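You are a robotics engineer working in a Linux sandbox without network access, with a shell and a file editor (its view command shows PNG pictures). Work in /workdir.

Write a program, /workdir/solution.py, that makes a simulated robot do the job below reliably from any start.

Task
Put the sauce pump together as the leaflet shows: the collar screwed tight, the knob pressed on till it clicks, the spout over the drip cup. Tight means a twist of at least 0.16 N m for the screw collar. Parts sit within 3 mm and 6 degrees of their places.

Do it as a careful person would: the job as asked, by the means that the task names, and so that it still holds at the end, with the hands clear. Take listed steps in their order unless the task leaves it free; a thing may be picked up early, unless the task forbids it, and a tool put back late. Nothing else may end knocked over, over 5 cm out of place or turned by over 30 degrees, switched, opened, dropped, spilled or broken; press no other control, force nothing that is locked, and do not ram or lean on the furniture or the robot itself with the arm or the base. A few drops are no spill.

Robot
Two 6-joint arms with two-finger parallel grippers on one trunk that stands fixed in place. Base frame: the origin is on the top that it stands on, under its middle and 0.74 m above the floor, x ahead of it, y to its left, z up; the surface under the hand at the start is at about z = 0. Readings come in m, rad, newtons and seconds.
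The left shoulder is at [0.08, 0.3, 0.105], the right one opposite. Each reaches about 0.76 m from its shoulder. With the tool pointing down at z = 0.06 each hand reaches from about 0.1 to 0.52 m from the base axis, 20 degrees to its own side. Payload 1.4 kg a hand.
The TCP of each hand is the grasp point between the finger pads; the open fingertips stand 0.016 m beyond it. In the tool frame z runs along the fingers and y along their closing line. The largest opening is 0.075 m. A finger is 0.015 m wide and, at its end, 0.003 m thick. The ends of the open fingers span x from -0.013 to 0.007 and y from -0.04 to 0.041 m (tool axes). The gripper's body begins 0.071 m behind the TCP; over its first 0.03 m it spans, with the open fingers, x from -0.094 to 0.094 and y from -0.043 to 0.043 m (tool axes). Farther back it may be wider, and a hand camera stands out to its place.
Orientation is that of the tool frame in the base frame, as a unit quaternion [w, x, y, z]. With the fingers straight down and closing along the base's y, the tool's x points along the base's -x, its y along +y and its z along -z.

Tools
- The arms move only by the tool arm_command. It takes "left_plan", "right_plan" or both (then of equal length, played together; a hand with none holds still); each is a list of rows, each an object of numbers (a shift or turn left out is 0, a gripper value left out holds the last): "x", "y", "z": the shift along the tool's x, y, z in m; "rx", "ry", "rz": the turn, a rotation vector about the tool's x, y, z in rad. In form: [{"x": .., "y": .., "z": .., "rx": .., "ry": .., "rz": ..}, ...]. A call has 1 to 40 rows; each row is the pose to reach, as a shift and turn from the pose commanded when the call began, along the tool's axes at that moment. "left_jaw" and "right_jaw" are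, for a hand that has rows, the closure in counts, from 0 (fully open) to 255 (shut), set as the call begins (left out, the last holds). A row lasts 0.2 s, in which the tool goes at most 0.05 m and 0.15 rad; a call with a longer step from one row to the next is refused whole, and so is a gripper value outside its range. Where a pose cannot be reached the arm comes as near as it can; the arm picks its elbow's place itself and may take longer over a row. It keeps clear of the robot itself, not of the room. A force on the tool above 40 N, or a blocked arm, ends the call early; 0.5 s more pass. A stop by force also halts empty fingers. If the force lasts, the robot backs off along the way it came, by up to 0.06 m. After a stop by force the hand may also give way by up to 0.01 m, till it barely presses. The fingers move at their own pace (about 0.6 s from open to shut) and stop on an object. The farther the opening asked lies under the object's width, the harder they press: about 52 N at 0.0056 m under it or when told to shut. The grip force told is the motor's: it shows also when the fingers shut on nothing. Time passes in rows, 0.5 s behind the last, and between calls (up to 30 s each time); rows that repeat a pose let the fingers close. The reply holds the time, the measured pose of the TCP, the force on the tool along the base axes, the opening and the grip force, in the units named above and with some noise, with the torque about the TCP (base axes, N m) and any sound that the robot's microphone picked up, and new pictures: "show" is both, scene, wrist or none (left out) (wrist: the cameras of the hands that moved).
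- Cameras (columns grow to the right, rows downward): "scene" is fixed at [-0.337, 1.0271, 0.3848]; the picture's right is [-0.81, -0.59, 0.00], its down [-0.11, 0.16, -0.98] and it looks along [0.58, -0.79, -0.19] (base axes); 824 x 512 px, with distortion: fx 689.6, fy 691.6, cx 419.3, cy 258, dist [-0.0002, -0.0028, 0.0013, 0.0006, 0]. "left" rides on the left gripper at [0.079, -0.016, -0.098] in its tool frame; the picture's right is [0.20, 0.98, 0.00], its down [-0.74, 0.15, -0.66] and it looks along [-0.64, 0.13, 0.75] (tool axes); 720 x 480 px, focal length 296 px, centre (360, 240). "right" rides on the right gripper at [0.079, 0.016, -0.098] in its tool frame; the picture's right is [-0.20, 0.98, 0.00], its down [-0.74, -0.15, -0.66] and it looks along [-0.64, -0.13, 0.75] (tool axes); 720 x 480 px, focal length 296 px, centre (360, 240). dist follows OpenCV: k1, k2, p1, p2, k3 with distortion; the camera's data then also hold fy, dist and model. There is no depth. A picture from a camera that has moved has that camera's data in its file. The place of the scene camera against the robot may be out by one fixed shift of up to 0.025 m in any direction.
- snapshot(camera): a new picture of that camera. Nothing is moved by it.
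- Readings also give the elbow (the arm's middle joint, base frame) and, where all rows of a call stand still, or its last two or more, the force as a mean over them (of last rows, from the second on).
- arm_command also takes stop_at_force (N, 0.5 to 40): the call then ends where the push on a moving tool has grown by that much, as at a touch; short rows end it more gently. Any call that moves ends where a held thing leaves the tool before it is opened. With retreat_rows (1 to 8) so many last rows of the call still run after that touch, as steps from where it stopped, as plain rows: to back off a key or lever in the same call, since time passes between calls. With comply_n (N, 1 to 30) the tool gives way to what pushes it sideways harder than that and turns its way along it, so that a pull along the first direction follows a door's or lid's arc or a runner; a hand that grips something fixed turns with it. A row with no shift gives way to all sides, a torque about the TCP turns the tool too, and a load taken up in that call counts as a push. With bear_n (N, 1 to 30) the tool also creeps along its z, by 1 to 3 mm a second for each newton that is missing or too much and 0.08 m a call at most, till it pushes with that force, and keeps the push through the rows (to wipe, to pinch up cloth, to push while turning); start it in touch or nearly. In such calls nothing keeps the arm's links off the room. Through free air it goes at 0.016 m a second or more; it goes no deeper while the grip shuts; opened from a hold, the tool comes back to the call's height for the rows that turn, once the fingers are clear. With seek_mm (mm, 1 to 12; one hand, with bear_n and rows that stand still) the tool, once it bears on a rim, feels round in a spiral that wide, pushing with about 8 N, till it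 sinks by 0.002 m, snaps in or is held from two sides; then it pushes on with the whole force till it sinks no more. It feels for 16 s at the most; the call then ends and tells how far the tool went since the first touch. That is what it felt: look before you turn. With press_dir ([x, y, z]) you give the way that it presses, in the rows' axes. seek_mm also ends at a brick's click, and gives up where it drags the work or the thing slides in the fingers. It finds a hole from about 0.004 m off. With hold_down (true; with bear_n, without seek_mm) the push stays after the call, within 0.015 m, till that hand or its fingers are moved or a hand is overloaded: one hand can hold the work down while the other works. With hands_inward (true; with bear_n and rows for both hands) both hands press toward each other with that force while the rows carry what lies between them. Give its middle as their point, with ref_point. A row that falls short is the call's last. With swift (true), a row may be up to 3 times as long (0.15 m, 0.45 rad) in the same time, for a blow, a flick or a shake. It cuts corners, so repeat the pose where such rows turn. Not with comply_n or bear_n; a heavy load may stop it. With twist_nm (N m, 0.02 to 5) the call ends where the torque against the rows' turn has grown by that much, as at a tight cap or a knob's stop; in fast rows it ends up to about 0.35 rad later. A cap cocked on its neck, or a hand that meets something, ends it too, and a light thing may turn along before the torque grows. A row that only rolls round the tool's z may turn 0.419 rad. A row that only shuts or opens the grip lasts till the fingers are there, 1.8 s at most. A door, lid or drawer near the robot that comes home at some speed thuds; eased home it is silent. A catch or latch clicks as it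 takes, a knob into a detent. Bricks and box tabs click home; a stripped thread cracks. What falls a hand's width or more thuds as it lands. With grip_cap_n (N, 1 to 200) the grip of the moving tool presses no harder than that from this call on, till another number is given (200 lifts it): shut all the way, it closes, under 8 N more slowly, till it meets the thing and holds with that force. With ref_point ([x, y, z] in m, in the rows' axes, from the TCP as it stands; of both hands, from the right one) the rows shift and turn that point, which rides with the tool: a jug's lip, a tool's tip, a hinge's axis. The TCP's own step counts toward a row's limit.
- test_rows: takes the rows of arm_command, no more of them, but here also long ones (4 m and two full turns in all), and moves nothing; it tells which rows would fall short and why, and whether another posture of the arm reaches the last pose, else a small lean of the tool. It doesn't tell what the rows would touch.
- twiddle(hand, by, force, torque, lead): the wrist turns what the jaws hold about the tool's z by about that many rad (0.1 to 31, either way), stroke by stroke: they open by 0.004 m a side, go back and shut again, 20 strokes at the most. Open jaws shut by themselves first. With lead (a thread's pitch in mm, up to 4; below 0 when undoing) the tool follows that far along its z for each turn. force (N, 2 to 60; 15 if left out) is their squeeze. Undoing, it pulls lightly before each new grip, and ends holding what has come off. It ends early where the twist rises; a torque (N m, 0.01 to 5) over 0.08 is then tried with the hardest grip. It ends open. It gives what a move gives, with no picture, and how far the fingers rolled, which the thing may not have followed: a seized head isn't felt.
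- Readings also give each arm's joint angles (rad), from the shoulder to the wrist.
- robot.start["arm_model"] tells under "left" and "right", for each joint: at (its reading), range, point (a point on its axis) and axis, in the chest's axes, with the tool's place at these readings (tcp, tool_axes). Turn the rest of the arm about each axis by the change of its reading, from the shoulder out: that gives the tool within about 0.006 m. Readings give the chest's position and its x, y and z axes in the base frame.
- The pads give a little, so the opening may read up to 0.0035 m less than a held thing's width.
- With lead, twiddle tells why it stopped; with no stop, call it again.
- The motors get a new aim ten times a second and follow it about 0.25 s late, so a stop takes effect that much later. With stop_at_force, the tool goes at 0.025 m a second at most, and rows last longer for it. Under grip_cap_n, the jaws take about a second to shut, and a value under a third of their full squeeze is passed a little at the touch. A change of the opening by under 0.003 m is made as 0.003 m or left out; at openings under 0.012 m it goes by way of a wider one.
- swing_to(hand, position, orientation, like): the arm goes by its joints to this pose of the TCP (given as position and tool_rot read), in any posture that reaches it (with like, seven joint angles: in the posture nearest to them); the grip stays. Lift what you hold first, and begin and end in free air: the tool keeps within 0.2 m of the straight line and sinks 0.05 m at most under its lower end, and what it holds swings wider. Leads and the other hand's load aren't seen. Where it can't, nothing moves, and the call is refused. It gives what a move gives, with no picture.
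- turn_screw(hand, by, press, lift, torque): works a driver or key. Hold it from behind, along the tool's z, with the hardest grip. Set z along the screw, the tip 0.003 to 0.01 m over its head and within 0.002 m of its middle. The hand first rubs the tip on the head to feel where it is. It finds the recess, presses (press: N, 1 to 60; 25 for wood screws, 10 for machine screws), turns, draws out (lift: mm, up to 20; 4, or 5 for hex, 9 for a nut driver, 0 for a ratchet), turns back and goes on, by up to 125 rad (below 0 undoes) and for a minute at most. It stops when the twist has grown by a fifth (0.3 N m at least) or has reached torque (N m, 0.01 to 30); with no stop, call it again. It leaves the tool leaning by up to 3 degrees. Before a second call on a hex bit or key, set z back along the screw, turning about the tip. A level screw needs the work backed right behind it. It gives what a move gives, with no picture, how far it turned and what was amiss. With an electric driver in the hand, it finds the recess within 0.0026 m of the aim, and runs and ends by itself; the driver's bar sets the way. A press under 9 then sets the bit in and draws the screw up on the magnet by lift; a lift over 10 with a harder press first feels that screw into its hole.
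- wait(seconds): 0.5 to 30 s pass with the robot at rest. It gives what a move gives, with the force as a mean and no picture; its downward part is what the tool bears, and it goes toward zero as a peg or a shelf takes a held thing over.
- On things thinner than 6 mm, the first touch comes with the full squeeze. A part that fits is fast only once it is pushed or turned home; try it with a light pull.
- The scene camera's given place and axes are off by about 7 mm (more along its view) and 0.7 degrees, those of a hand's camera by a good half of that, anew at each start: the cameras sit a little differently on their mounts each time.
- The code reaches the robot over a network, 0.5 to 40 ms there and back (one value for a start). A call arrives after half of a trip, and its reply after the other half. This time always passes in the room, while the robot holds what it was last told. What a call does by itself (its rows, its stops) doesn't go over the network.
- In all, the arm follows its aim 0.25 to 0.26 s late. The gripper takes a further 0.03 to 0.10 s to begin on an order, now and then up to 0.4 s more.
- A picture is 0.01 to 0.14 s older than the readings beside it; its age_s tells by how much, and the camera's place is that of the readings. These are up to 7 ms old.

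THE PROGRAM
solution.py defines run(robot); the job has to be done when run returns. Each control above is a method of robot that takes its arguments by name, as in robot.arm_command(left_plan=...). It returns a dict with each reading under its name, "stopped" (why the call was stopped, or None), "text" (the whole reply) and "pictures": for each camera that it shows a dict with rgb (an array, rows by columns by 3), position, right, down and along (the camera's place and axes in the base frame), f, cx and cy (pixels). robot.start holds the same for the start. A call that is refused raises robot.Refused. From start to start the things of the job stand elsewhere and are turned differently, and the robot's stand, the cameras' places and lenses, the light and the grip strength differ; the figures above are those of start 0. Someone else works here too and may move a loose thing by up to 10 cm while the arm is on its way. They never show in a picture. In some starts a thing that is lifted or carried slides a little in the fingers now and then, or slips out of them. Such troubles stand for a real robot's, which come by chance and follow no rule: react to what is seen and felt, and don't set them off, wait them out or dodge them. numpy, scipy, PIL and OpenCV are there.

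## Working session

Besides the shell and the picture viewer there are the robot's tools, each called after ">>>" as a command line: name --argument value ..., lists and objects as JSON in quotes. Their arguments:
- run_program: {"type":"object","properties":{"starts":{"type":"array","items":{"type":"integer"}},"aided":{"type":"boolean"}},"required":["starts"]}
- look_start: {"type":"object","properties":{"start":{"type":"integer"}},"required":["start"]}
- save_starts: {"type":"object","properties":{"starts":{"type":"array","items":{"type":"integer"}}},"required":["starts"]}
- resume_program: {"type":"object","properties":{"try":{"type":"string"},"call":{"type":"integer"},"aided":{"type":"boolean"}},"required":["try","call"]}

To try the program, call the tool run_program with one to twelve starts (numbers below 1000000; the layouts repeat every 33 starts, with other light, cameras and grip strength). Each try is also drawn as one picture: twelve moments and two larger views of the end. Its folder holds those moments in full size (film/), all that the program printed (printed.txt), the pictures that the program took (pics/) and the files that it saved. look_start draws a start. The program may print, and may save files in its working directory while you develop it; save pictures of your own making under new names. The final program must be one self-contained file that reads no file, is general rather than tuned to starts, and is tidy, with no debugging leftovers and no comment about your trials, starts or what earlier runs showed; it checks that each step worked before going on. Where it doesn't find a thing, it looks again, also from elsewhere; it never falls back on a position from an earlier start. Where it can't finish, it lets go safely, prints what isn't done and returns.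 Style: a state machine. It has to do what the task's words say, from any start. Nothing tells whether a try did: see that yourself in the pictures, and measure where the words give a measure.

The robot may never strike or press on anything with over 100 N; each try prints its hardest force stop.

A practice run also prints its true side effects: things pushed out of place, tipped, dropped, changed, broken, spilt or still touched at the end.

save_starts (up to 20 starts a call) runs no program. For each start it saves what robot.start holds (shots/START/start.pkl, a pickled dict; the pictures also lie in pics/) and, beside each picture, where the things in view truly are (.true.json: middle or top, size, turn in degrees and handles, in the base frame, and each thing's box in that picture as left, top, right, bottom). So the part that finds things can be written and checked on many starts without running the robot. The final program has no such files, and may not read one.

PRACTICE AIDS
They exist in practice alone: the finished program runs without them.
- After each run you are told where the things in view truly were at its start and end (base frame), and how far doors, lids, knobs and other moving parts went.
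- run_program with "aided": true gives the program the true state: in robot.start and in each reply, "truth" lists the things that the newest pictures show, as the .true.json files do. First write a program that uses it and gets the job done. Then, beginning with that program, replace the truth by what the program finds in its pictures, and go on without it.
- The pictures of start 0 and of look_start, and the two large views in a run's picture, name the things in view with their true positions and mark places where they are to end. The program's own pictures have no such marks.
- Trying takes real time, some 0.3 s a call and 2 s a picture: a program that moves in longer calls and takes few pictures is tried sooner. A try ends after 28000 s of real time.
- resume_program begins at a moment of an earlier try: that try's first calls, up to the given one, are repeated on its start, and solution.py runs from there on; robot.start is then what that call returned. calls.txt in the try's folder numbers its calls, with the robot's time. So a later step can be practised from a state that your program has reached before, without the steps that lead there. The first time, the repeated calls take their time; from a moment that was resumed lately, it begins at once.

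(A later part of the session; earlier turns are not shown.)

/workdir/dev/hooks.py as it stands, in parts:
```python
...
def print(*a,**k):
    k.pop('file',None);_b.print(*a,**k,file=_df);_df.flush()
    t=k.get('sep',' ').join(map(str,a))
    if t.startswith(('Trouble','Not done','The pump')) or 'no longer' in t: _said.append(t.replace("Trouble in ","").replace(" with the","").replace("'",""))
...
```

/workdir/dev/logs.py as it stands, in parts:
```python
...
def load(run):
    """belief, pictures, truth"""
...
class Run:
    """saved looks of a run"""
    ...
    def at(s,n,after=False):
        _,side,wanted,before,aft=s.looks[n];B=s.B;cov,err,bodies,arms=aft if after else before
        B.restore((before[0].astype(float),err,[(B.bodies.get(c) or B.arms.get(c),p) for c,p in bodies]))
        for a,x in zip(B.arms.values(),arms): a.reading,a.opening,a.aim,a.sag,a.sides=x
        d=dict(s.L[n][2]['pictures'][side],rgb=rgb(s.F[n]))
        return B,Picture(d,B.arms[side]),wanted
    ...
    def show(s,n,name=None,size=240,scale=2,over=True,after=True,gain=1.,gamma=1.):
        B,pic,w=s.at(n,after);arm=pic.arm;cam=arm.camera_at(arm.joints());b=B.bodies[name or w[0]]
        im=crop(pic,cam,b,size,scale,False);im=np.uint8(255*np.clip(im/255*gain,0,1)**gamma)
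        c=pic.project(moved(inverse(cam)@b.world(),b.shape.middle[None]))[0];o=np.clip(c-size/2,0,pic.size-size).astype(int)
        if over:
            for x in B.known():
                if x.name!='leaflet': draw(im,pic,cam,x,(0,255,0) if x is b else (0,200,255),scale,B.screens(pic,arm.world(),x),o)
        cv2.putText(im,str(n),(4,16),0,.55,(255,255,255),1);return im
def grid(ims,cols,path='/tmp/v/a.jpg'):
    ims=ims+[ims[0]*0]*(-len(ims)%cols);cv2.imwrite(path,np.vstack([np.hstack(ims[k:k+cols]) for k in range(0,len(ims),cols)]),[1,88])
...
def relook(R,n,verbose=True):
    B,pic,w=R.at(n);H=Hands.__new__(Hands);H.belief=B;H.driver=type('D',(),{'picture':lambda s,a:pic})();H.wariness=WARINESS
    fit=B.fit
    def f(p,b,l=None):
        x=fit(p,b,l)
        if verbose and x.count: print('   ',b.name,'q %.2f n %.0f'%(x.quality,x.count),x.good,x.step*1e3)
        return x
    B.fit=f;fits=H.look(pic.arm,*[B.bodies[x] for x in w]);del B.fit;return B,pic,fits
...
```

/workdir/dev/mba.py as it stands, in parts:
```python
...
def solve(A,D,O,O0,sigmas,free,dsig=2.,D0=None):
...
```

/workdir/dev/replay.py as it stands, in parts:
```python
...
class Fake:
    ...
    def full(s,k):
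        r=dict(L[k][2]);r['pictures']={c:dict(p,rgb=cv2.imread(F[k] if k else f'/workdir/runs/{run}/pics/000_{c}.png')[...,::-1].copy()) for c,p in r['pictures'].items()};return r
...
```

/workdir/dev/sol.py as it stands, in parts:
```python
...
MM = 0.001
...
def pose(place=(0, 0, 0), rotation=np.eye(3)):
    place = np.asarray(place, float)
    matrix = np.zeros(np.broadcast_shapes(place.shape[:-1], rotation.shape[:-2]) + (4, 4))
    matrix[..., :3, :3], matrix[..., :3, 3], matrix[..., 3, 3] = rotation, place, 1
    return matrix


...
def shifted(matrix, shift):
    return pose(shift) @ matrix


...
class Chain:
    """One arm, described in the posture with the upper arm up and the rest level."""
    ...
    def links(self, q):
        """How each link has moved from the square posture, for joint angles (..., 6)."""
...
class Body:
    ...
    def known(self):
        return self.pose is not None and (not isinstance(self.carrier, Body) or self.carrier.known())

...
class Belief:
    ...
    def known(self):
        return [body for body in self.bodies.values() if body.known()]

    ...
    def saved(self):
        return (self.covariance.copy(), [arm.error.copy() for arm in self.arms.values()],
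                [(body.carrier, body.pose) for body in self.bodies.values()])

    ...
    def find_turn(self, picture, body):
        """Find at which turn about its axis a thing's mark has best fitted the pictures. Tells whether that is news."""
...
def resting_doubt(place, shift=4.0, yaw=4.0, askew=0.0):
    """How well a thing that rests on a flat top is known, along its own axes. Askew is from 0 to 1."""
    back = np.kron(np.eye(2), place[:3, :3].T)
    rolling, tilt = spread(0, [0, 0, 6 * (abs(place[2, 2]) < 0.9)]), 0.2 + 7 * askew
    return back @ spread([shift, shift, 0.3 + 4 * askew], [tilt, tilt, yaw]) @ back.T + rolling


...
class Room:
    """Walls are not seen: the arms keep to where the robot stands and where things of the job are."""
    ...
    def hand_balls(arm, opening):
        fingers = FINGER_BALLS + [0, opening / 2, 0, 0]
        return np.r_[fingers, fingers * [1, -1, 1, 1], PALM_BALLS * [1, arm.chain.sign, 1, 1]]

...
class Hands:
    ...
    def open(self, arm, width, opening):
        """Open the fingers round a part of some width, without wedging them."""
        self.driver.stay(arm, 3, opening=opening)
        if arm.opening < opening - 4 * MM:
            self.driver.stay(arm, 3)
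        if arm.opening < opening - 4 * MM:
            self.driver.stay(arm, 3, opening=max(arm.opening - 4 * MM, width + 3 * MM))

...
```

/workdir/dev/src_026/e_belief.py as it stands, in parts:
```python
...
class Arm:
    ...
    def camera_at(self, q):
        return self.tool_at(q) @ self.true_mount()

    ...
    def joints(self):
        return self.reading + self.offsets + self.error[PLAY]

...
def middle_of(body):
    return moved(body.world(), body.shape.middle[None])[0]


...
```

```bash
cd /workdir/dev; export OMP_NUM_THREADS=1; cat > t_sx3.py <<'E'
from logs import *
from scipy.optimize import least_squares
S=pickle.load(open('sx.pkl','rb'));C=Chain('left')
hit=[s for s in S if s[4] is not None and 'body' in s[5]]
Qh=np.array([(s[3][-1]+s[4])/2 for s in hit]);Oh=np.array([s[1] for s in hit])
fr=[(q,s[1]) for s in S for q in (s[3][::-4] if s[4] is None else s[3][-4::-5])];Qf=np.array([f[0] for f in fr]);Of=np.array([f[1] for f in fr])
Q=np.r_[Qh,Qf];O=np.r_[Oh,Of]*1e3;nh=len(Qh);print(nh,len(Qf))
Ls=C.links(Q);T={k:Ls[k]@pose(C.root) for k in range(6)};T['t']=Ls[5]@C.tool;T['w']=np.tile(np.eye(4),(len(Q),1,1))
def seg(a,b,c,d):
    u,v,w=b-a,d-c,a-c;A=(u*u).sum(1)+1e-9;Bq=(u*v).sum(1);Cq=(v*v).sum(1)+1e-9;Dq=(u*w).sum(1);E=(v*w).sum(1)
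    s=np.clip((Bq*E-Cq*Dq)/(A*Cq-Bq*Bq+1e-9),0,1);t=np.clip((Bq*s+E)/Cq,0,1);s=np.clip((Bq*t-Dq)/A,0,1)
    return np.linalg.norm(w+s[:,None]*u-t[:,None]*v,axis=1)
def ends(fr,p,sg=0):
    e=np.tile(p[:6].reshape(1,2,3),(len(Q),1,1))
    if sg: e[:,:,1]=sg*(e[:,:,1]+O[:,None]/2)
    return np.einsum('nij,nkj->nki',T[fr][:,:3,:3],e)+T[fr][:,None,:3,3]*1e3
def gaps(M,St):
    ms=[(ends(f[0],p,sg),p[6]) for f,p in M for sg in ((1,-1) if f=='tf' else (0,))] if 0 else []
    for f,p in M:
        for sg in ((1,-1) if f=='f' else (0,)): ms.append((ends('t' if f=='f' else f,p,sg),p[6]))
    ss=[(ends(f,p),p[6]) for f,p in St]
    return np.array([[seg(m[:,0],m[:,1],s[:,0],s[:,1])-r-q for s,q in ss] for m,r in ms])
def fit(M,St,n=40):
    fs=[f for f,_ in M+St];x0=np.concatenate([np.array(p,float) for _,p in M+St])
    un=lambda x:(list(zip(fs,x.reshape(-1,7)))[:len(M)],list(zip(fs,x.reshape(-1,7)))[len(M):])
    def res(x):
        g=gaps(*un(x)).min((0,1));return np.r_[g[:nh],np.minimum(g[nh:],0),(x-x0)*.04]
    r=least_squares(res,x0,loss='soft_l1',f_scale=2,max_nfev=n,diff_step=None);M,St=un(r.x);G=gaps(M,St);g=G.min((0,1))
    print('hit',np.percentile(g[:nh],[0,1,10,50,90,99,100]).round(1),'free',np.percentile(g[nh:],[0,.2,1]).round(1))
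    k=G[:,:,:nh].reshape(-1,nh).argmin(0);cnt=np.bincount(k,minlength=G.shape[0]*G.shape[1]).reshape(G.shape[:2]);print(cnt)
    for f,p in M+St: print((f,p.round().astype(int).tolist()),',')
    return M,St,G
if __name__=='__main__':
    M=[('f',[0,2,12,-10,8,-50,8]),('t',[-60,-40,-76,-60,40,-76,22]),('t',[-5,-50,-76,-5,50,-76,20]),('t',[-45,0,-108,15,0,-112,35]),('t',[45,-8,-112,82,-16,-112,22]),(4,[339,0,340,380,0,324,40]),(3,[265,0,324,339,0,360,42])]
    St=[('w',[60,220,30,60,380,30,32]),('w',[60,300,10,60,300,60,48]),(0,[2,0,-50,18,0,0,50]),(1,[20,0,40,20,0,250,40]),('w',[0,0,10,0,0,110,45]),('w',[0,0,100,-130,0,520,25]),('w',[60,-220,30,60,-380,30,32])]
    t=time.time();M,St,G=fit(M,St,25);print(time.time()-t);pickle.dump((M,St),open('sxfit.pkl','wb'))
E
timeout 550 python t_sx3.py
```

```text
770 6287
hit [-17.9 -11.1  -4.1   0.2   6.   14.6  27.6] free [-14.7  -3.3  -0.4]
[[115   0  50   3   9   1  11]
 [ 96   1  44   5  30   0   1]
 [ 51   0  32   5  25   4   3]
 [  3   0   5   0   0   0   0]
 [  0   0   0   0   0   0   0]
 [ 17   0  37 191   6   4   0]
 [  0   0   2   0   1   1   0]
 [  0   0   0   0   1  16   0]]
('f', [-4, -1, 1, -2, 16, -63, 23]) ,
('t', [-78, -40, -59, -69, 33, -49, 24]) ,
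('t', [-21, -42, -70, -4, 44, -80, 15]) ,
('t', [-45, 8, -105, 107, 65, -38, -85]) ,
('t', [61, -13, -117, 81, -18, -111, 27]) ,
(4, [350, -16, 309, 419, -25, 363, 28]) ,
(3, [264, 6, 334, 322, 29, 409, 59]) ,
('w', [63, 228, 28, 59, 372, 27, 35]) ,
('w', [36, 289, 4, 41, 290, 71, 32]) ,
(0, [7, -15, -54, 20, -2, -3, 37]) ,
(1, [30, 3, 27, -25, -10, 248, 29]) ,
('w', [10, 17, -1, -4, -3, 66, 34]) ,
('w', [40, -21, 99, -103, -4, 530, -20]) ,
('w', [59, -225, 20, 43, -377, 44, 39]) ,
175.14405369758606
```

```bash
cd /workdir/dev; export OMP_NUM_THREADS=1; cat > t_sx4.py <<'E'
from t_sx3 import *
FR=lambda f:'t' if f in('f','ts') else f
def near(a,b,c,d):
    u,v,w=b-a,d-c,a-c;A=(u*u).sum(-1)+1e-9;Bq=(u*v).sum(-1);Cq=(v*v).sum(-1)+1e-9;Dq=(u*w).sum(-1);E=(v*w).sum(-1)
    s=np.clip((Bq*E-Cq*Dq)/(A*Cq-Bq*Bq+1e-9),0,1);t=np.clip((Bq*s+E)/Cq,0,1);s=np.clip((Bq*t-Dq)/A,0,1)
    return w+s[...,None]*u-t[...,None]*v,s,t
def inst(F,X,k,idx):
    out=[]
    for sg in ((1,-1) if F[k] in('f','wm') else (1,)):
        e=np.tile(X[k,:6].reshape(1,2,3),(len(idx),1,1));m=np.array([1,sg,1.])
        if F[k]=='f': e[:,:,1]+=O[idx,None]/2
        t=T[{'f':'t','wm':'w'}.get(F[k],F[k])][idx];R=t[:,:3,:3]*m
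        out.append((k,np.einsum('nij,nkj->nki',R,e)+t[:,None,:3,3]*1e3,R))
    return out
MOV=('f','t',4,3,2)
def evalu(F,X,idx,jac=True):
    I=[x for k in range(len(F)) for x in inst(F,X,k,idx)];ms=[x for x in I if F[x[0]] in MOV];ss=[x for x in I if F[x[0]] not in MOV]
    best=np.full(len(idx),1e9);J=np.zeros((len(idx),len(F),7));who=np.zeros((len(idx),2),int)
    for k,m,Rm in ms:
        for j,s,Rs in ss:
            if F[k] in(2,3) and F[j] in(0,1): continue
            w,a,b=near(m[:,0],m[:,1],s[:,0],s[:,1]);d=np.linalg.norm(w,axis=1);g=d-X[k,6]-X[j,6];u=np.flatnonzero(g<best);best[u]=g[u];who[u]=k,j
            if jac and len(u):
                n=w[u]/d[u,None];J[u]=0;nm=np.einsum('nij,ni->nj',Rm[u],n);ns=-np.einsum('nij,ni->nj',Rs[u],n)
                J[u,k]=np.c_[nm*(1-a[u,None]),nm*a[u,None],-np.ones(len(u))];J[u,j]=np.c_[ns*(1-b[u,None]),ns*b[u,None],-np.ones(len(u))]
    return best,J.reshape(len(idx),-1),who
def loss(g,idx):
    r=np.where(idx<nh,g,np.minimum(g,0));return r,(2*np.log1p((r/3)**2)*4.5+.3*np.abs(r)).sum()
ALL=np.arange(len(Q))
def gn(F,X,n,idx):
    X0=X.copy();lam=.3;g,J,_=evalu(F,X,idx);r,c=loss(g,idx)
    for _ in range(n):
        w=(1/(1+(r/3)**2)+.1)*((idx<nh)|(g<0));A=J.T@(J*w[:,None])+(lam+.003)*np.eye(J.shape[1]);Y=X-np.linalg.solve(A,J.T@(w*r)+.003*(X-X0).ravel()).reshape(X.shape);Y[:,6]=np.clip(Y[:,6],4,70)
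        g2,J2,_=evalu(F,Y,idx);r2,c2=loss(g2,idx)
        if c2<c: X,g,J,r,c=Y,g2,J2,r2,c2;lam*=.6
        else: lam*=4
    return X,c
def report(F,X):
    g,_,who=evalu(F,X,ALL,False);print('hit',np.percentile(g[:nh],[0,1,10,50,90,99,100]).round(1),'free',np.percentile(g[nh:],[0,.2,1]).round(1),flush=True)
    return g,who
if __name__=='__main__':
    M,St=pickle.load(open('sxfit.pkl','rb'));P=[(f,p) for f,p in M+St if p[6]>0][:-1];F=[f for f,_ in P];X=np.array([p for _,p in P]);F[F.index('w')]='wm'
    F+=['w'];X=np.r_[X,[[0,0,100,-130,0,520,10]]]
    rng=np.random.default_rng(0);t0=time.time()
    g,who=report(F,X);idx=np.flatnonzero((ALL<nh)|(g<12));X,c=gn(F,X,30,idx);g,who=report(F,X);print(len(idx))
    while time.time()-t0<480:
        idx=np.flatnonzero((ALL<nh)|(g<10));c=loss(g[idx],idx)[1];r=loss(g,ALL)[0];i=rng.choice(len(Q),p=np.abs(r)/np.abs(r).sum());k=who[i,rng.integers(2)];mode=rng.random()
        if mode<.55:
            a,b=X[k].copy(),X[k].copy();d=rng.normal(size=(2,3))*rng.choice([6,14]);a[:6]+=d.ravel();b[:6]-=d.ravel();a[6]-=np.linalg.norm(d,axis=1).mean()*.7;b[6]=a[6]
            F2=F+[F[k]];X2=np.r_[X,[b]];X2[k]=a;pen=170
        elif mode<.75: k=rng.integers(len(F));F2=F[:k]+F[k+1:];X2=np.delete(X,k,0);pen=-170
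        else: F2=F;X2=X.copy();X2[k]+=rng.normal(size=7)*[12,12,12,12,12,12,4];pen=0
        X2,c2=gn(F2,X2,14,idx)
        if c2+pen<c:
            g2,_,who2=evalu(F2,X2,ALL,False)
            if loss(g2,ALL)[1]+pen<c: F,X,g,who=F2,X2,g2,who2;pickle.dump((F,X),open('sxfit2.pkl','wb'))
    g,who=report(F,X);print(c)
    for k in sorted(range(len(F)),key=lambda k:str(F[k])): print((F[k],X[k].round().astype(int).tolist()),',',(who[:nh]==k).any(1).sum())
E
timeout 570 python t_sx4.py
```

```text
770 6287
hit [-40.5 -12.6  -5.2   0.1   5.8  14.   21.2] free [-36.9 -16.9  -2.2]
hit [-18.1 -11.2  -4.1   0.2   5.9  13.9  21.6] free [-12.8  -3.3  -0.3]
2061
hit [-7.7 -3.9 -1.7  0.1  2.   5.1 15.9] free [-3. -1.  1.]
1786.8126448667126
(0, [-4, -33, -24, 25, -2, -2, 40]) , 176
(1, [13, 19, 3, 28, -33, 258, 32]) , 51
(1, [23, 4, 37, -54, 19, 185, 41]) , 149
(3, [328, -11, 307, 336, -8, 393, 30]) , 17
('f', [-1, 12, -53, -42, 14, -71, 17]) , 93
('f', [-7, 2, 15, -55, 7, -39, 4]) , 97
('f', [-5, -1, -20, -85, 16, -62, 15]) , 143
('f', [4, 1, 12, 4, 22, -70, 7]) , 162
('t', [81, -25, -104, 89, -25, -115, 12]) , 101
('t', [96, -14, -110, 85, -12, -98, 9]) , 157
('w', [-9, 5, 18, -2, -1, 73, 34]) , 34
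('w', [-15, -1, 118, -142, 5, 532, 20]) , 34
('w', [6, 13, 22, 13, -10, 20, 41]) , 30
('wm', [23, 210, 49, 28, 391, 50, 5]) , 50
('wm', [92, 216, 45, 52, 400, 45, 11]) , 105
('wm', [74, 198, 45, 81, 395, 45, 10]) , 82
('wm', [46, 195, 49, 95, 376, 48, 6]) , 59
```

```bash
cd /workdir/dev; export OMP_NUM_THREADS=1; cat > t_sx5.py <<'E'
from t_sx3 import *
class A: chain=C
def box(p,lo,hi):
    d=np.maximum(lo-p,p-hi);return np.linalg.norm(d.clip(0),axis=-1)+d.max(-1).clip(None,0)
def cyl(p,r,z0,z1,c=(0,0)):
    d=np.stack([np.hypot(p[...,0]-c[0],p[...,1]-c[1])-r,np.maximum(z0-p[...,2],p[...,2]-z1)],-1);return np.linalg.norm(d.clip(0),axis=-1)+d.max(-1).clip(None,0)
HB=np.array([Room.hand_balls(A,o/1e3) for o in O])*1e3
def local(fr,P): 
    t=T[fr];return np.einsum('nji,nkj->nki',t[:,:3,:3],P-t[:,None,:3,3]*1e3)
def world(fr,P): return np.einsum('nij,nkj->nki',T[fr][:,:3,:3],P)+T[fr][:,None,:3,3]*1e3
def G(x,idx=slice(None)):
    global T
    T0=T;T={k:v[idx] for k,v in T0.items()}
    hb=HB[idx].copy();hb[:,-1]=x[0:4];P=world('t',hb[...,:3]);r=hb[...,3]
    w=np.array([[328,0,310],[336,0,390.]]);P=np.concatenate([P,world(3,np.tile(w,(len(P),1,1)))],1);r=np.c_[r,np.full((len(P),2),x[4])]
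    Pm=P.copy();Pm[...,1]=np.abs(Pm[...,1]);a,b=np.array([0,0,100.]),np.array([-130,0,520.]);t=np.clip((P-a)@(b-a)/((b-a)@(b-a)),0,1)
    out=[box(Pm,[x[6],300-x[7],-50],[x[8],300+x[7],x[9]]),box(local(0,P),x[10:13],x[13:16]),box(local(1,P),x[16:19],x[19:22]),cyl(P,x[22],-50,x[23]),cyl(P,x[24],0,x[25]),np.linalg.norm(P-a-t[...,None]*(b-a),axis=-1)-x[26]]
    T=T0;return np.array([(o-r).min(1) for o in out])-x[5]
x0=np.array([84,-16,-110,15,28, 3, 25,101,95,45, -30,-35,-55,45,35,30, -10,-30,-30,50,30,290, 50,45,36,130,22.])
g=G(x0).min(0);idx=np.flatnonzero((np.arange(len(Q))<nh)|(g<12));print(len(idx))
def res(x):
    g=G(x,idx).min(0);return np.r_[g[:nh],np.minimum(g[nh:],0),(x-x0)*.05]
r=least_squares(res,x0,loss='soft_l1',f_scale=2,max_nfev=25);x=r.x;Gx=G(x);g=Gx.min(0)
print('hit',np.percentile(g[:nh],[0,1,10,50,90,99,100]).round(1),'free',np.percentile(g[nh:],[0,.2,1]).round(1))
for k in range(6):
    m=Gx[:,:nh].argmin(0)==k
    if m.any(): print(k,m.sum(),np.percentile(g[:nh][m],[0,10,50,90,100]).round(1))
print(x[:6].round(),x[6:10].round(),x[10:16].round(),x[16:22].round(),x[22:].round())
E
timeout 570 python t_sx5.py
```

```text
770 6287
2235
hit [-17.2 -13.9  -4.    1.1   6.7  11.2  14.3] free [-19.5 -10.   -5.1]
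0 281 [-17.2  -2.4   0.8   7.1  14.3]
1 139 [-15.3  -7.2   1.1   5.4  14.3]
2 253 [-17.   -5.1   1.1   7.3  11.7]
3 32 [-15.8  -2.    0.4   5.7  10.9]
4 36 [-9.5 -5.9  1.   7.2 11.1]
5 29 [-16.   -5.7   1.6   6.2   6.9]
[  79.  -19. -120.   23.   31.  -18.] [ 11. 119. 107.  74.] [-30. -39. -55.  66.  37.  48.] [-10. -32. -34.  74.  29. 290.] [ 67.  65.  39. 128.  32.]
```

```bash
cd /workdir/dev; export OMP_NUM_THREADS=1; sed -n '/spring/,$p' ../runs/026_start59/dbg.txt | head -60 | cut -c1-150; cat src/e_belief.py | sed -n 95,330p
```

```text
  spring right cost 0.8 tilt 15 relay False
415 #300 approach
   align [ 0.43 -1.65 -1.86] 0.4 hol0.42/156 spo0.21/183 spr0.22/435 rin0.38/98
   align [1.55 1.25 0.43] 0.5 hol0.42/143 spo0.18/170 spr0.21/440 rin0.34/92
   align [-1.32  0.57 -2.27] 0.4 hol0.41/179 spo0.20/187 spr0.23/442 rin0.33/99 turn 0.22/444 1 v766
   align [ 1.13 -0.1   1.45] 0.7 hol0.44/138 spo0.19/183 spr0.21/435 rin0.33/102 turn 0.23/442 0 v839
432 #312 grasp
   at grip [-0.53  0.93 -1.05] [0.06 0.11 0.47] hol0.44/191 spo0.29/88 spr0.28/546
   opening 23.0 of 22.6 10.0
437 #315 lift
   held [ 1.45  0.08  2.69  0.02 -0.45 -1.64] spr0.29/477 hol0.43/175 spo0.23/126 turn 0.29/481 -2 v902 hold 0.27/0.27
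439 #317 carry
Trouble in 'carry' with the spring: stopped in row 9 (right hand): the held thing left the tool; the commanded pose is now the measured one
443 #319 take_up
444 #320 back_away
448 #323 resume
448 #323 find_again
  found spring [19.39 -2.64 11.08] [387.36 -85.46  11.08] [ 0.51  0.86 -0.  ]
470 #341 resume
470 #341 choose
  spring left cost 5.4 tilt 30 relay False
470 #342 approach
Trouble in 'approach' with the spring: the spring is not where it was
495 #351 back_away
497 #352 resume
497 #352 find_again
504 #358 resume
504 #358 choose
  spring left cost 5.6 tilt 30 relay False
504 #359 approach
Trouble in 'approach' with the spring: the spring is not where it was
518 #364 back_away
521 #365 resume
521 #365 find_again
528 #371 resume
528 #371 choose
  spring left cost 5.9 tilt 30 relay False
528 #372 approach
Trouble in 'approach' with the spring: the spring is not where it was
546 #377 back_away
548 #378 resume
548 #378 find_again
  found spring [-1.1  -3.73 11.13] [386.97 -83.48  11.13] [-0.51 -0.86  0.  ]
575 #397 resume
575 #397 choose
  spring left cost 5.3 tilt 30 relay False
575 #398 approach
Trouble in 'approach' with the spring: the spring is not where it was
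602 #406 back_away
604 #407 resume
604 #407 find_again
610 #413 resume
610 #413 choose
  spring right cost 7.2 tilt 45 relay False
610 #414 approach
Trouble in 'approach' with the spring: the spring is not where it was
627 #419 back_away
630 #420 resume
630 #420 find_again
638 #427 resume
    def __init__(self, name, shape, states=(), kind=None):
        self.name, self.shape, self.states, self.kind = name, shape, np.array(states, int), kind
        self.carrier = self.pose = self.detail = None
        self.misses, self.turn_votes, self.fallen, self.fast, self.doubted = 0, 0.0, False, False, []

    def world(self):
        return self.pose if self.carrier is None else self.carrier.world() @ self.pose

    def twist(self):
        matrix = np.zeros((6, STATES)) if self.carrier is None else self.carrier.twist()
        matrix[:, self.states] = adjoint(self.world())[:, :len(self.states)]
        return matrix

    def known(self):
        return self.pose is not None and (not isinstance(self.carrier, Body) or self.carrier.known())

    def rests(self):
        return self.kind.rests[:None if self.fallen or self.name == "spring" else 1]

    def root(self):
        """What a thing is put together with."""
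        return self.carrier.root() if isinstance(self.carrier, Body) and self.carrier.name != "holder" else self

    def doubts(self):
        """How often it has already been in doubt whether a small thing lies as it now seems to."""
        ends, small = self.ends(), not len(self.kind.decks)
        return small * sum(np.linalg.norm(others - ends, axis=1).max() < 0.015 for others in self.doubted)

    def ends(self):
        return moved(self.world(), self.shape.middle + np.outer((-0.02, 0.02), EZ))

    def rests_on(self, other):
        return self.carrier is other or (isinstance(self.carrier, Body) and self.carrier.rests_on(other))


def middle_of(body):
    return moved(body.world(), body.shape.middle[None])[0]


class Edges:
    """The visible edge points of a shape in a picture, and how a step of the shape moves them."""

    def __init__(self, picture, camera, shape, place, screens, spacing=2.5):
        relative = inverse(camera) @ place
        points, there = shape.outline(inverse(relative)[:3, 3])
        local = moved(relative, points)
        pixels = picture.project(local)
        keep = np.flatnonzero(there & (local[:, 2] > 0.04) & picture.inside(pixels, 5))
        cells = (pixels[keep] / spacing).astype(int) @ [1, 1000] + 1000000 * shape.runs[keep].astype(int)
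        keep = keep[np.unique(cells, return_index=True)[1]]
        if shape is not picture.arm.palm:
            keep = keep[picture.hand[pixels[keep, 1].astype(int), pixels[keep, 0].astype(int)] != 1]
        material = np.zeros(len(keep))
        for other, where in [(shape, place)] + screens:
            back = inverse(where)
            targets, eye = moved(back @ place, points[keep]), (back @ camera)[:3, 3]
            ways = unit(targets - eye)
            near = np.linalg.norm(np.cross(other.middle - eye, ways), axis=1) < other.reach
            if near.any():
                material[near] += other.material(targets[near], eye)
        keep = keep[material < shape.slacks[keep]]
        local, tangents = local[keep], shape.tangents[keep] @ relative[:3, :3].T
        flat = local[:, :2] / local[:, 2:]
        self.pixels, self.count = pixels[keep], len(keep)
        self.normals = unit((tangents[:, :2] - flat * tangents[:, 2:])[:, ::-1] * [1, -1])
        pull = np.c_[self.normals, -(self.normals * flat).sum(1)] * picture.focal / local[:, 2:] @ relative[:3, :3]
        self.jacobian = np.c_[pull, np.cross(points[keep], pull)]

    def weights(self):
        """Edges that lie too near to another to be told apart count little."""
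        apart = self.pixels[:, None] - self.pixels
        across = np.abs((apart * self.normals[:, None]).sum(2))
        beside = (across > 0.5) & (across < 2.5) & ((apart ** 2).sum(2) < 10)
        return np.where((beside & (np.abs(self.normals @ self.normals.T) > 0.9)).any(1), 0.15, 1.0)


class Fit:
    """A shape fitted to one picture, within a given doubt of where it was thought to be."""

    def __init__(self, picture, camera, shape, place, screens, doubt):
        self.step, self.count, self.quality = np.zeros(6), 0, 0.0
        self.information, self.pull = np.zeros((6, 6)), np.zeros(6)
        root = np.linalg.cholesky(doubt + spread(0.01, 0.01))
        for attempt in range(3):
            start = self.step
            edges = Edges(picture, camera, shape, nudged(place, start), screens)
            if edges.count < 8:
                self.count = 0
                return
            vague = np.percentile(np.linalg.norm(edges.jacobian @ root, axis=1), 80) if attempt == 0 else 0.0
            offsets, beliefs = picture.peaks(edges.pixels, edges.normals, int(np.clip(3 * vague + 3, 6, 26)))
            offsets = offsets + (edges.jacobian @ start)[:, None]
            if vague > 0.9:
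                self.step = self.search(edges.jacobian, offsets, beliefs, root, vague)
            self.settle(edges, offsets, beliefs, root)
            if np.abs(edges.jacobian @ (self.step - start)).mean() < 1.2:
                break

    @staticmethod
    def search(jacobian, offsets, beliefs, root, vague):
        """The step that lays most points on edges, by sampling ever more narrowly."""
        some = slice(None, None, len(jacobian) // 110 + 1)
        moves, offsets, beliefs = (np.float32(a[some]) for a in (jacobian @ root, offsets, beliefs))
        random, mean, width = np.random.default_rng(0), np.zeros(6), 1.2 * np.eye(6)
        for tolerance in np.geomspace(np.clip(vague, 2.5, 5), 1.8, 3 if vague < 2.5 else 6):
            tries = np.float32(mean + random.normal(size=(260, 6)) @ width.T)
            misses = (offsets - (tries @ moves.T)[..., None]) / np.float32(tolerance)
            scores = (beliefs * np.maximum(1 - misses ** 2, 0)).max(2).sum(1) - 0.8 * (tries ** 2).sum(1)
            best = tries[np.argsort(-scores)[:16]]
            mean, width = best[:8].mean(0), np.linalg.cholesky(1.3 * np.cov(best.T) + 1e-3 * np.eye(6))
        return root @ mean

    def settle(self, edges, offsets, beliefs, root):
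        jacobian, weights, prior = edges.jacobian, edges.weights(), np.linalg.inv(root @ root.T)
        for width in (1.3, 1.3, 1.0, 1.0, 0.8, 0.8, 0.7):
            misses = offsets - (jacobian @ self.step)[:, None]
            shares = beliefs * np.exp(-0.5 * (misses / width) ** 2)
            total = shares.sum(1) + 1e-9
            weighted = jacobian.T * (weights * total / (total + 0.15))
            self.information, self.pull = weighted @ jacobian, weighted @ ((shares * offsets).sum(1) / total)
            self.step = np.linalg.solve(self.information + prior, self.pull)
        hits = [(beliefs * np.exp(-0.5 * ((misses + aside) / 0.9) ** 2)).max(1) @ weights / weights.sum()
                for aside in (0, -4.5, -2.8, 2.8, 4.5)]
        self.count, self.quality = weights.sum(), hits[0] - np.mean(hits[1:])


class Belief:
    def __init__(self, start):
        self.arms = {side: Arm(side, 24 * k, start) for k, side in enumerate(SIDES)}
        self.bodies = {name: Body(name, kind.shape, 48 + 6 * k + np.arange(6), kind)
                       for k, (name, kind) in enumerate(KINDS.items())}
        self.covariance = np.diag(np.r_[ERROR_SPREAD, ERROR_SPREAD, np.zeros(STATES - 48)] ** 2)
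        for arm in self.arms.values():
            at_tool, as_read = adjoint(inverse(arm.world())) @ arm.twist(), np.diag([(4 * MM) ** -2] * 3 + [0] * 3)
            miss = step_between(arm.world(), arm.chain.forward(arm.reading))
            self.fuse(at_tool, as_read, as_read @ miss, np.zeros((6, 6)))

    def known(self):
        return [body for body in self.bodies.values() if body.known()]

    def other(self, arm):
        return next(each for each in self.arms.values() if each is not arm)

    def held(self, arm):
        return next((body for body in self.known() if body.carrier is arm), None)

    def saved(self):
        return (self.covariance.copy(), [arm.error.copy() for arm in self.arms.values()],
                [(body.carrier, body.pose) for body in self.bodies.values()])

    def restore(self, saved):
        self.covariance = saved[0].copy()
        for arm, error in zip(self.arms.values(), saved[1]):
            arm.error[:] = error
        for body, (carrier, place) in zip(self.bodies.values(), saved[2]):
            body.carrier, body.pose = carrier, place

    def reset(self, states, covariance):
        self.covariance[states], self.covariance[:, states] = 0, 0
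        self.covariance[np.ix_(states, states)] = covariance

    def put(self, body, carrier, place, doubt):
        """Say anew where a thing is on its carrier."""
        body.carrier, body.pose, body.detail, body.misses, body.turn_votes = carrier, place, None, 0, 0.0
        self.reset(body.states, doubt)

    @staticmethod
    def forget(body):
        body.doubted.append(body.ends())
        body.pose = None

    def loosen(self, body, doubt):
        self.covariance[np.ix_(body.states, body.states)] += doubt

    def hand_over(self, body, carrier):
        """A thing stays where it is, but from now on it rides on another carrier."""
        change, place = np.eye(STATES), body.world()
        change[body.states] = self.doubt(body, 0 if carrier is None else carrier.twist())[0]
        body.carrier, body.pose = carrier, place if carrier is None else inverse(carrier.world()) @ place
        self.covariance = change @ self.covariance @ change.T

    def centre(self, body, point):
        """The fingers have shut on a thing: a point of it has come to lie midway between them."""
        across = body.pose[1, :3]
        self.loosen(body, carried(body.pose, spread([0.5, 2.5, 0.2], [1.0, 1.5, 0.7])))
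        row = np.r_[across, np.cross(point, across)] / (0.25 * MM)
        self.fuse(np.eye(STATES)[body.states], np.outer(row, row),
                  -row * moved(body.pose, point[None])[0, 1] / (0.25 * MM), np.zeros((6, 6)))

    def fade(self, states, kept, doubt):
        self.covariance[states] *= kept
        self.covariance[:, states] *= kept
        self.covariance[np.ix_(states, states)] += (1 - kept ** 2) * doubt

    def jolted(self, body, seat, play, kept=0.7):
        """A seated part may have moved within its play."""
        body.pose = nudged(seat, kept * step_between(seat, body.pose))
        self.fade(body.states, kept, play)

    def stirred(self, arm, travel=0.0, kept=0.0):
        """An arm has moved: its joints lie anew in their play, and it bends a little differently."""
        arm.error[PLAY] *= kept
        self.fade(arm.states[PLAY], kept, np.diag(PLAY_SPREAD ** 2))
        self.covariance[arm.states[OFFSETS], arm.states[OFFSETS]] += DRIFT_PER_RADIAN ** 2 * travel

    def shift(self, step):
        for arm in self.arms.values():
            arm.error += step[arm.states]
        for body in self.known():
            body.pose = nudged(body.pose, step[body.states])

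    def fuse(self, matrix, information, pull, noise):
        """Take in what was measured of matrix @ states, given in information form."""
        reach = self.covariance @ matrix.T
        gain = reach @ np.linalg.inv(np.eye(6) + information @ (matrix @ reach + noise))
        self.shift(gain @ pull)
        self.covariance -= gain @ information @ reach.T
        self.covariance = (self.covariance + self.covariance.T) / 2

    def doubt(self, body, other_twist):
        """The covariance of a thing's pose against something else, along the thing's own axes."""
        matrix = adjoint(inverse(body.world())) @ (body.twist() - other_twist)
        return matrix, matrix @ self.covariance @ matrix.T

    def screens(self, picture, tool, without):
        """All that may hide a thing in this picture."""
        return ([(body.shape, body.world()) for body in self.known() if body is not without]
                + [(shape, tool @ place) for shape, place in picture.arm.pieces(picture.opening)])

    def fit(self, picture, body, leeway=None):
        """Fit one thing to a picture of the arm's present posture, and learn from it if it is there.

        Leeway is a further doubt, which is granted where the thing fits much better for it.
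        """
        arm = picture.arm
        camera, place = arm.camera_at(arm.joints()), body.world()
```

```bash
cd /workdir/dev; export OMP_NUM_THREADS=1; sed -n 330,448p src/e_belief.py; python - <<'E'
from logs import *
R=Run('026_start59');ns=[n for n in sorted(R.looks) if 345<n<420 and R.looks[n][2]==['spring']];print(ns)
for n in ns:
    B,pic,fits=relook(R,n,False);f=fits[B.bodies['spring']];print(n,pic.arm.side[0],'%.2f/%.0f'%(f.quality,f.count),f.good,round(np.linalg.norm(pic.arm.camera_at(pic.arm.joints())[:3,3]-middle_of(B.bodies['spring'])),2),end=' | ')
E
```

```text
        camera, place = arm.camera_at(arm.joints()), body.world()
        matrix, doubt = self.doubt(body, arm.twist(camera=True))
        sight = body.shape.middle - (inverse(place) @ camera)[:3, 3]
        detailed = body.detail is not None and np.linalg.norm(sight) < CLOSE
        roughness = body.kind.roughness if body.kind and not detailed else 0.3
        noise = spread(roughness, 0.1 + roughness / 4 + 15 * detailed * EZ)
        noise[:3, :3] += 0.004 ** 2 * np.outer(sight, sight)
        scene = picture, camera, body.detail if detailed else body.shape, place, self.screens(picture, arm.world(), body)
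        fit, granted, enough = Fit(*scene, doubt + noise), 0.0, 0.1 if detailed else good_quality(body.name)
        if leeway is not None:
            other = Fit(*scene, doubt + noise + leeway)
            surprise = other.step @ np.linalg.solve(doubt + noise, other.step)
            if other.count >= 20 and other.quality > 1.25 * fit.quality + 0.05 and (surprise > 16 or fit.quality < enough):
                fit, granted = other, leeway
        fit.good = fit.count >= 12 and fit.quality > enough
        body.misses = 0 if fit.good else body.misses + (fit.count > 50 and fit.quality < 0.07)
        if fit.good:
            self.loosen(body, granted)
            self.fuse(matrix, fit.information, fit.pull, noise)
        return fit

    def find_turn(self, picture, body):
        """Find at which turn about its axis a thing's mark has best fitted the pictures. Tells whether that is news."""
        arm, yaws = picture.arm, np.arange(TURNS) / TURNS * (body.kind.period or 2 * np.pi)
        camera, screens, votes = arm.camera_at(arm.joints()), self.screens(picture, arm.world(), body), np.zeros(TURNS)
        if not body.kind.period and np.linalg.norm(middle_of(body) - camera[:3, 3]) > CLOSE:
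            return False
        for k, yaw in enumerate(yaws):
            edges = Edges(picture, camera, body.kind.mark, body.world() @ upright(0, 0, 0, yaw), screens, 1.5)
            if edges.count >= 3:
                offsets, beliefs = picture.peaks(edges.pixels, edges.normals, 3)
                votes[k] = ((beliefs * np.exp(-0.5 * (offsets / 1.2) ** 2)).max(1) - 0.15).sum()
        body.turn_votes = votes = 0.7 * body.turn_votes + votes
        best, detail = votes.argmax(), body.detail
        if votes[best] < 3:
            return False
        if not body.kind.period:
            body.detail = coil_shape(yaws[best])
            return body.detail is not detail
        if votes[best] < 1.3 * votes[[-1, 0, 1]].max() + 1:
            return False
        spin, change = upright(0, 0, 0, wrapped(yaws[best], body.kind.period)), np.eye(STATES)
        change[np.ix_(body.states, body.states)] = adjoint(inverse(spin))
        body.pose, body.turn_votes = body.pose @ spin, np.roll(votes, -best)
        self.covariance = change @ self.covariance @ change.T
        self.loosen(body, spread(0, [0, 0, 3]))
        return True

    def prefer(self, picture, body, changes):
        """Change a thing's pose by one of some changes if it then fits a picture clearly better. Tells whether it does."""
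        arm, places = picture.arm, body.world() @ np.array([np.eye(4), *changes])
        camera, screens = arm.camera_at(arm.joints()), self.screens(picture, arm.world(), body)
        fits = [Fit(picture, camera, body.shape, place, screens, spread(2.5, 3)) for place in places]
        merits = [max(fit.count * (fit.quality - 0.22), 0) for fit in fits]
        best = np.argmax(merits)
        change = inverse(body.world()) @ nudged(places[best], fits[best].step)
        better = merits[best] > 1.05 * merits[0] + 5 and np.linalg.norm(change[:3, 3]) > 4 * MM
        if better:
            self.put(body, body.carrier, body.pose @ change, spread(3, 4))
        return better

    def review(self, picture, body):
        """Fit a thing to a picture that was taken earlier, from another posture."""
        arm, reading = picture.arm, picture.arm.reading
        self.stirred(arm, 0.05)
        arm.reading = picture.reading
        fit = self.fit(picture, body)
        arm.reading = reading
        self.stirred(arm)
        return fit

    def observe_fingers(self, picture):
        """The wide open fingers show how the camera sits on the hand."""
        fingers = Body("fingers", picture.arm.palm)
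        fingers.carrier, fingers.pose = picture.arm, np.eye(4)
        return self.fit(picture, fingers)

    def calibrate(self, pictures):
        """Find the arms' errors from the spots that pairs of pictures have in common."""
        features, pairs = [picture.features() for picture in pictures], []
        for i, j in itertools.combinations(range(len(pictures)), 2):
            (rays_i, looks_i), (rays_j, looks_j) = features[i], features[j]
            if min(len(rays_i), len(rays_j)) < 8 or pictures[i].camera()[:3, 2] @ pictures[j].camera()[:3, 2] < 0.4:
                continue
            alike = looks_i @ looks_j.T
            partners, rows = alike.argmax(1), np.arange(len(alike))
            second, first = np.partition(alike, -2, axis=1)[:, -2:].T
            sure = (alike.argmax(0)[partners] == rows) & (first > 0.9) & (1 - first < 0.6 * (1 - second))
            if sure.sum() >= 8:
                pairs.append((i, j, rays_i[sure], rays_j[partners[sure]]))
        prior, total = np.linalg.inv(self.covariance[:48, :48]), np.zeros(48)
        for width in (25, 25, 12, 12, 6, 6, 3, 3, 1.5, 1.5, 1, 1):
            cameras = [picture.camera() for picture in pictures]
            twists = [p.arm.twist(p.reading + p.arm.offsets, camera=True)[:, :48] for p in pictures]
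            information, pull = prior.copy(), -prior @ total
            for i, j, rays_i, rays_j in pairs:
                a, b = rays_i @ cameras[i][:3, :3].T, rays_j @ cameras[j][:3, :3].T
                line = cameras[j][:3, 3] - cameras[i][:3, 3]
                normal, both = np.cross(line, a), np.cross(a, b)
                scale = pictures[i].focal / np.sqrt((normal ** 2 + np.cross(line, b) ** 2).sum(1) + 1e-5)
                misses = (normal * b).sum(1) * scale
                jacobian = np.c_[both, np.cross(cameras[j][:3, 3], both) + np.cross(b, normal)] * scale[:, None]
                weighted = jacobian.T / (1 + (misses / width) ** 2) ** 2 / width ** 2
                plays = np.c_[twists[i][:, pictures[i].arm.states[PLAY]], twists[j][:, pictures[j].arm.states[PLAY]]]
                damping = np.linalg.inv(np.eye(6) + weighted @ jacobian @ (plays * 6e-5 @ plays.T))
                matrix = twists[j] - twists[i]
                matrix[:, [*range(6, 12), *range(30, 36)]] = 0
                information += matrix.T @ damping @ weighted @ jacobian @ matrix
                pull -= matrix.T @ damping @ weighted @ misses
            step = np.linalg.solve(information, pull)
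            total += step
            self.shift(np.r_[step, np.zeros(STATES - 48)])
        self.covariance[:48, :48] = np.linalg.inv(prior + (information - prior) / 3)


def good_quality(name):
    return {"spring": 0.17, "base": 0.2, "spout": 0.2, "plunger": 0.22, "barrel": 0.22}.get(name, 0.25)


[348, 351, 355, 358, 364, 368, 371, 377, 381, 384, 387, 390, 394, 397, 404, 406, 410, 413, 417, 419]
348 l 0.25/140 True 0.21 | 351 l 0.12/114 False 0.18 | 355 r 0.29/40 True 0.38 | 358 r 0.48/50 True 0.39 | 364 l 0.08/111 False 0.21 | 368 r 0.26/43 True 0.38 | 371 r 0.24/69 True 0.34 | 377 l 0.06/106 False 0.21 | 381 r 0.39/45 True 0.38 | 384 r 0.37/66 True 0.35 | 387 r 0.46/50 True 0.39 | 390 r 0.17/33 True 0.36 | 394 l 0.01/32 False 0.41 | 397 l 0.32/49 True 0.42 | 404 l 0.22/138 True 0.21 | 406 l 0.12/114 False 0.19 | 410 r 0.39/48 True 0.38 | 413 r 0.42/51 True 0.39 | 417 r 0.33/120 True 0.19 | 419 r 0.23/121 True 0.19 | 
```

```bash
cd /workdir/dev; export OMP_NUM_THREADS=1; python - <<'E'
from logs import *
R=Run('026_start59');ims=[]
for n in (348,351,364,417,419):
    ims+=[R.show(n,'spring',130,2,over=False)]
for n in (348,351,364,417,419):
    ims+=[R.show(n,'spring',130,2,over=True)]
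grid(ims,5)
E
grep -n "def coil_shape" -B12 -A14 src/c_models.py; grep -n '"spring"' src/*.py | cut -c1-190; grep -n "^CLOSE" src/*; sed -n '/^610/,/^640/p' ../runs/026_start59/dbg.txt | cut -c1-140
```

```text
65-    return shape.done()
66-
67-
68-def spring_shape():
69-    """The spring as a plain tube, which is the same at any turn."""
70-    shape = Shape()
71-    shape.cylinder(11.2, 0.7, 61.3)
72-    shape.cylinder(9.3, 0.7, 61.3, sign=-1, edges="low high")
73-    return shape.done()
74-
75-
76-@functools.lru_cache(maxsize=None)
77:def coil_shape(yaw):
78-    """The spring with its coils, at some turn."""
79-    shape, turns = Shape(), np.linspace(0, 9, 360)
80-    shape.cylinder(11.2, 0.7, 61.3, edges="")
81-    shape.cylinder(10.95, 0.7, 61.3, sign=-1, edges="")
82-    wire = np.c_[about(EZ, 2 * np.pi * turns + yaw)[:, :2, 0] * 10.25, np.interp(turns, (0, 1, 8, 9), (1, 3.2, 58.9, 61.1))]
83-    shape.edge(wire, np.gradient(wire, axis=0), 0.9, 2.5)
84-    return shape.done()
85-
86-
87-def plunger_shape():
88-    shape = Shape()
89-    shape.cylinder(11.85, 0, 13.2, blunt=(1, 0))
90-    shape.cylinder(5, 13.2, 82.7, edges="low side")
91-    shape.cylinder(3.45, 82.7, 85, edges="high")
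src/c_models.py:247:    "spring": Kind(spring_shape(), "wiry", [(0, 0, z) for z in (8, 23, 39, 54)], 0, [SIDE], roughness=0.8,
src/e_belief.py:112:        return self.kind.rests[:None if self.fallen or self.name == "spring" else 1]
src/e_belief.py:446:    return {"spring": 0.17, "base": 0.2, "spout": 0.2, "plunger": 0.22, "barrel": 0.22}.get(name, 0.25)
src/i_planner.py:52:        if name in ("spring", "ring"):
src/i_planner.py:72:    Step("spring", "barrel", (0, 0, 5), [99], (56, 62, 68, 74, 81), 15,
src/k_job.py:376:        if part.name in ("ball", "spring") and not seen:
src/e_belief.py:12:CLOSE = 0.2
610 #413 resume
610 #413 choose
  spring right cost 7.2 tilt 45 relay False
610 #414 approach
Trouble in 'approach' with the spring: the spring is not where it was
627 #419 back_away
630 #420 resume
630 #420 find_again
638 #427 resume
638 #427 choose
  spring right cost 6.1 tilt 52 relay False
638 #428 approach
Trouble in 'approach' with the spring: the spring is not where it was
653 #433 back_away
656 #434 resume
656 #434 find_again
  found spring [ -6.21 -12.59  27.04] [380.01 -96.02  27.04] [-0. -0.  1.]
687 #454 resume
687 #454 choose
  spring right cost 1.3 tilt 15 relay False
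687 #455 approach
Trouble in 'approach' with the spring: the spring is not where it was
701 #460 back_away
704 #461 resume
704 #461 find_again
  found spring [ 7.24 11.85 11.09] [387.63 -84.1   11.09] [ 0.51  0.86 -0.  ]
724 #479 resume
724 #479 choose
  spring right cost 7.0 tilt 45 relay False
724 #480 approach
Trouble in 'approach' with the spring: the spring is not where it was
746 #488 back_away
749 #489 resume
749 #489 find_again
  found spring [ -8.68 -12.8   30.96] [378.59 -97.05  30.96] [ 0. -0.  1.]
777 #508 resume
777 #508 choose
  spring right cost 1.1 tilt 23 relay False
777 #509 approach
Trouble in 'approach' with the spring: the spring is not where it was
789 #512 back_away
792 #513 resume
792 #513 find_again
812 #531 survey
  missing []
876 #593 resume
876 #593 choose
  spring left cost 6.4 tilt 46 relay False
876 #594 approach
Trouble in 'approach' with the spring: the spring is not where it was
899 #598 back_away
903 #599 resume
903 #599 find_again
  found spring [-116.76 -127.9    33.45] [-183.36 -135.32   33.45] [0.11 0.03 0.99]
925 #630 resume
925 #630 choose
  spring right cost 0.9 tilt 18 relay False
925 #631 approach
Trouble in 'approach' with the spring: the spring is not where it was
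944 #636 back_away
946 #637 resume
946 #637 find_again
968 #667 survey
  missing ['spring']
1049 #743 resume
Trouble in 'resume' with the spring: it is not found
1049 #743 give_up
1049 #743 finish
Not done: spring, plunger, collar, ring, knob, spout
```

View /tmp/v/a.jpg

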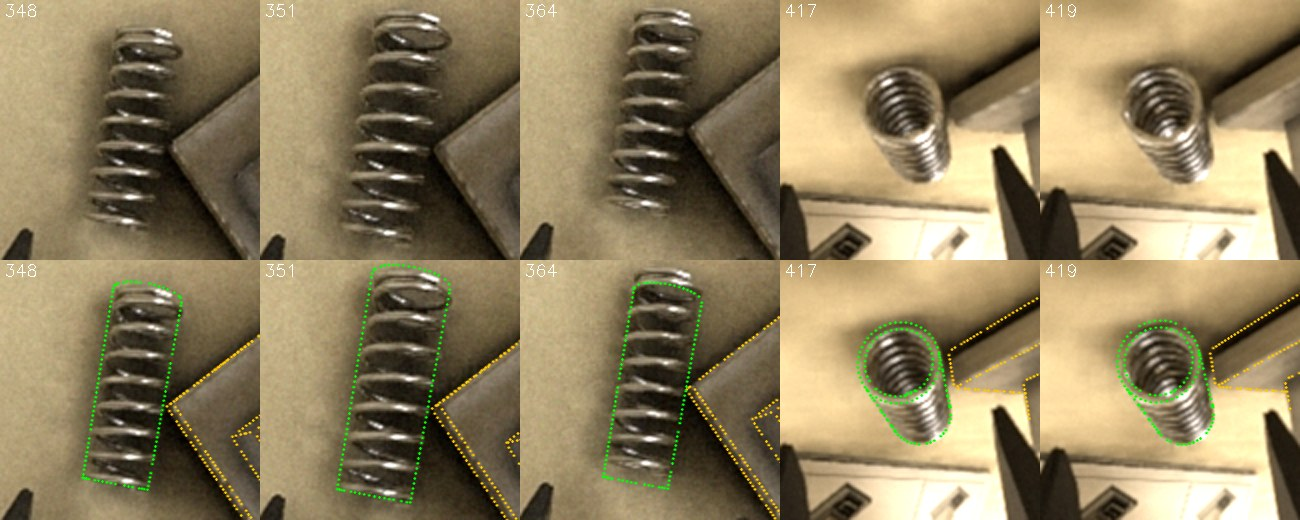

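```bash
cd /workdir/dev; export OMP_NUM_THREADS=1; cat > t_sp9.py <<'E'
from logs import *
import sol
sol.CLOSE=0.26
R=Run('026_start59');rng=np.random.default_rng(0)
for n in (348,351,364,377,404,406,417,419,433,460,488,512,598,636):
    if n not in R.looks: print(n,'-');continue
    out=[]
    for trial in range(3):
        B,pic,w=R.at(n);b=B.bodies['spring'];b.detail=None;b.turn_votes=0.
        if trial: b.pose=shifted(b.pose,np.r_[rng.normal(size=2),0]*.03)
        d=np.linalg.norm(pic.arm.camera_at(pic.arm.joints())[:3,3]-middle_of(b));m0=middle_of(b)
        for x in B.known():
            if x.name in('base','holder'): B.fit(pic,x)
        sv=B.saved();f=B.fit(pic,b,resting_doubt(b.world(),6,6));m1=middle_of(b)
        got=B.find_turn(pic,b);g=B.fit(pic,b,resting_doubt(b.world(),6,6))
        out.append('tube %.2f/%.0f v%.0f coil %.2f/%.0f'%(f.quality,f.count,b.turn_votes.max(),g.quality,g.count)+('' if trial else ' %s d%.2f'%((middle_of(b)/MM).round(0),d)))
    print(n,' | '.join(out))
E
python t_sp9.py
```

```text
348 tube 0.10/105 v220 coil 0.20/295 [387. -85.  11.] d0.21 | tube 0.16/151 v134 coil 0.06/302 | tube 0.02/97 v7 coil 0.02/279
351 tube 0.15/116 v293 coil 0.23/345 [386. -85.  11.] d0.18 | tube 0.02/112 v-22 coil 0.02/112 | tube 0.03/76 v-40 coil 0.03/76
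364 tube 0.12/137 v205 coil 0.23/269 [388. -80.  11.] d0.21 | tube 0.05/108 v50 coil 0.07/374 | tube 0.10/108 v-18 coil 0.10/108
377 tube 0.04/105 v222 coil 0.20/267 [388. -80.  11.] d0.21 | tube 0.00/64 v-24 coil 0.00/64 | tube 0.06/98 v-56 coil 0.06/98
404 tube 0.16/124 v248 coil 0.26/278 [387. -83.  11.] d0.21 | tube 0.11/121 v40 coil 0.06/277 | tube 0.05/101 v15 coil 0.05/253
406 tube 0.13/114 v284 coil 0.26/321 [386. -85.  11.] d0.19 | tube 0.04/86 v-44 coil 0.04/86 | tube 0.06/111 v-41 coil 0.06/111
417 tube 0.31/117 v176 coil 0.12/109 [386. -84.  11.] d0.19 | tube 0.07/114 v31 coil 0.03/102 | tube 0.03/135 v109 coil 0.02/208
419 tube 0.36/125 v201 coil 0.06/115 [386. -84.  11.] d0.19 | tube 0.05/119 v17 coil -0.00/124 | tube 0.09/124 v53 coil 0.02/153
433 tube 0.25/124 v203 coil 0.02/127 [386. -84.  11.] d0.20 | tube 0.04/116 v33 coil 0.01/70 | tube 0.29/123 v200 coil 0.06/116
460 tube 0.04/98 v1 coil 0.04/98 [380. -95.  28.] d0.19 | tube 0.09/0 v-2 coil 0.09/0 | tube 0.05/68 v-6 coil 0.05/68
488 tube 0.36/120 v225 coil 0.14/128 [387. -84.  11.] d0.19 | tube 0.04/16 v-2 coil 0.04/16 | tube 0.09/104 v57 coil 0.04/85
512 tube 0.16/118 v166 coil 0.08/430 [379. -98.  31.] d0.19 | tube 0.12/134 v-5 coil 0.12/134 | tube 0.06/73 v-16 coil 0.06/73Traceback (most recent call last):
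  File "/workdir/dev/t_sp9.py", line 16, in <module>
    out.append('tube %.2f/%.0f v%.0f coil %.2f/%.0f'%(f.quality,f.count,b.turn_votes.max(),g.quality,g.count)+('' if trial else ' %s d%.2f'%((middle_of(b)/MM).round(0),d)))
                                                                        ^^^^^^^^^^^^^^^^
AttributeError: 'float' object has no attribute 'max'
```

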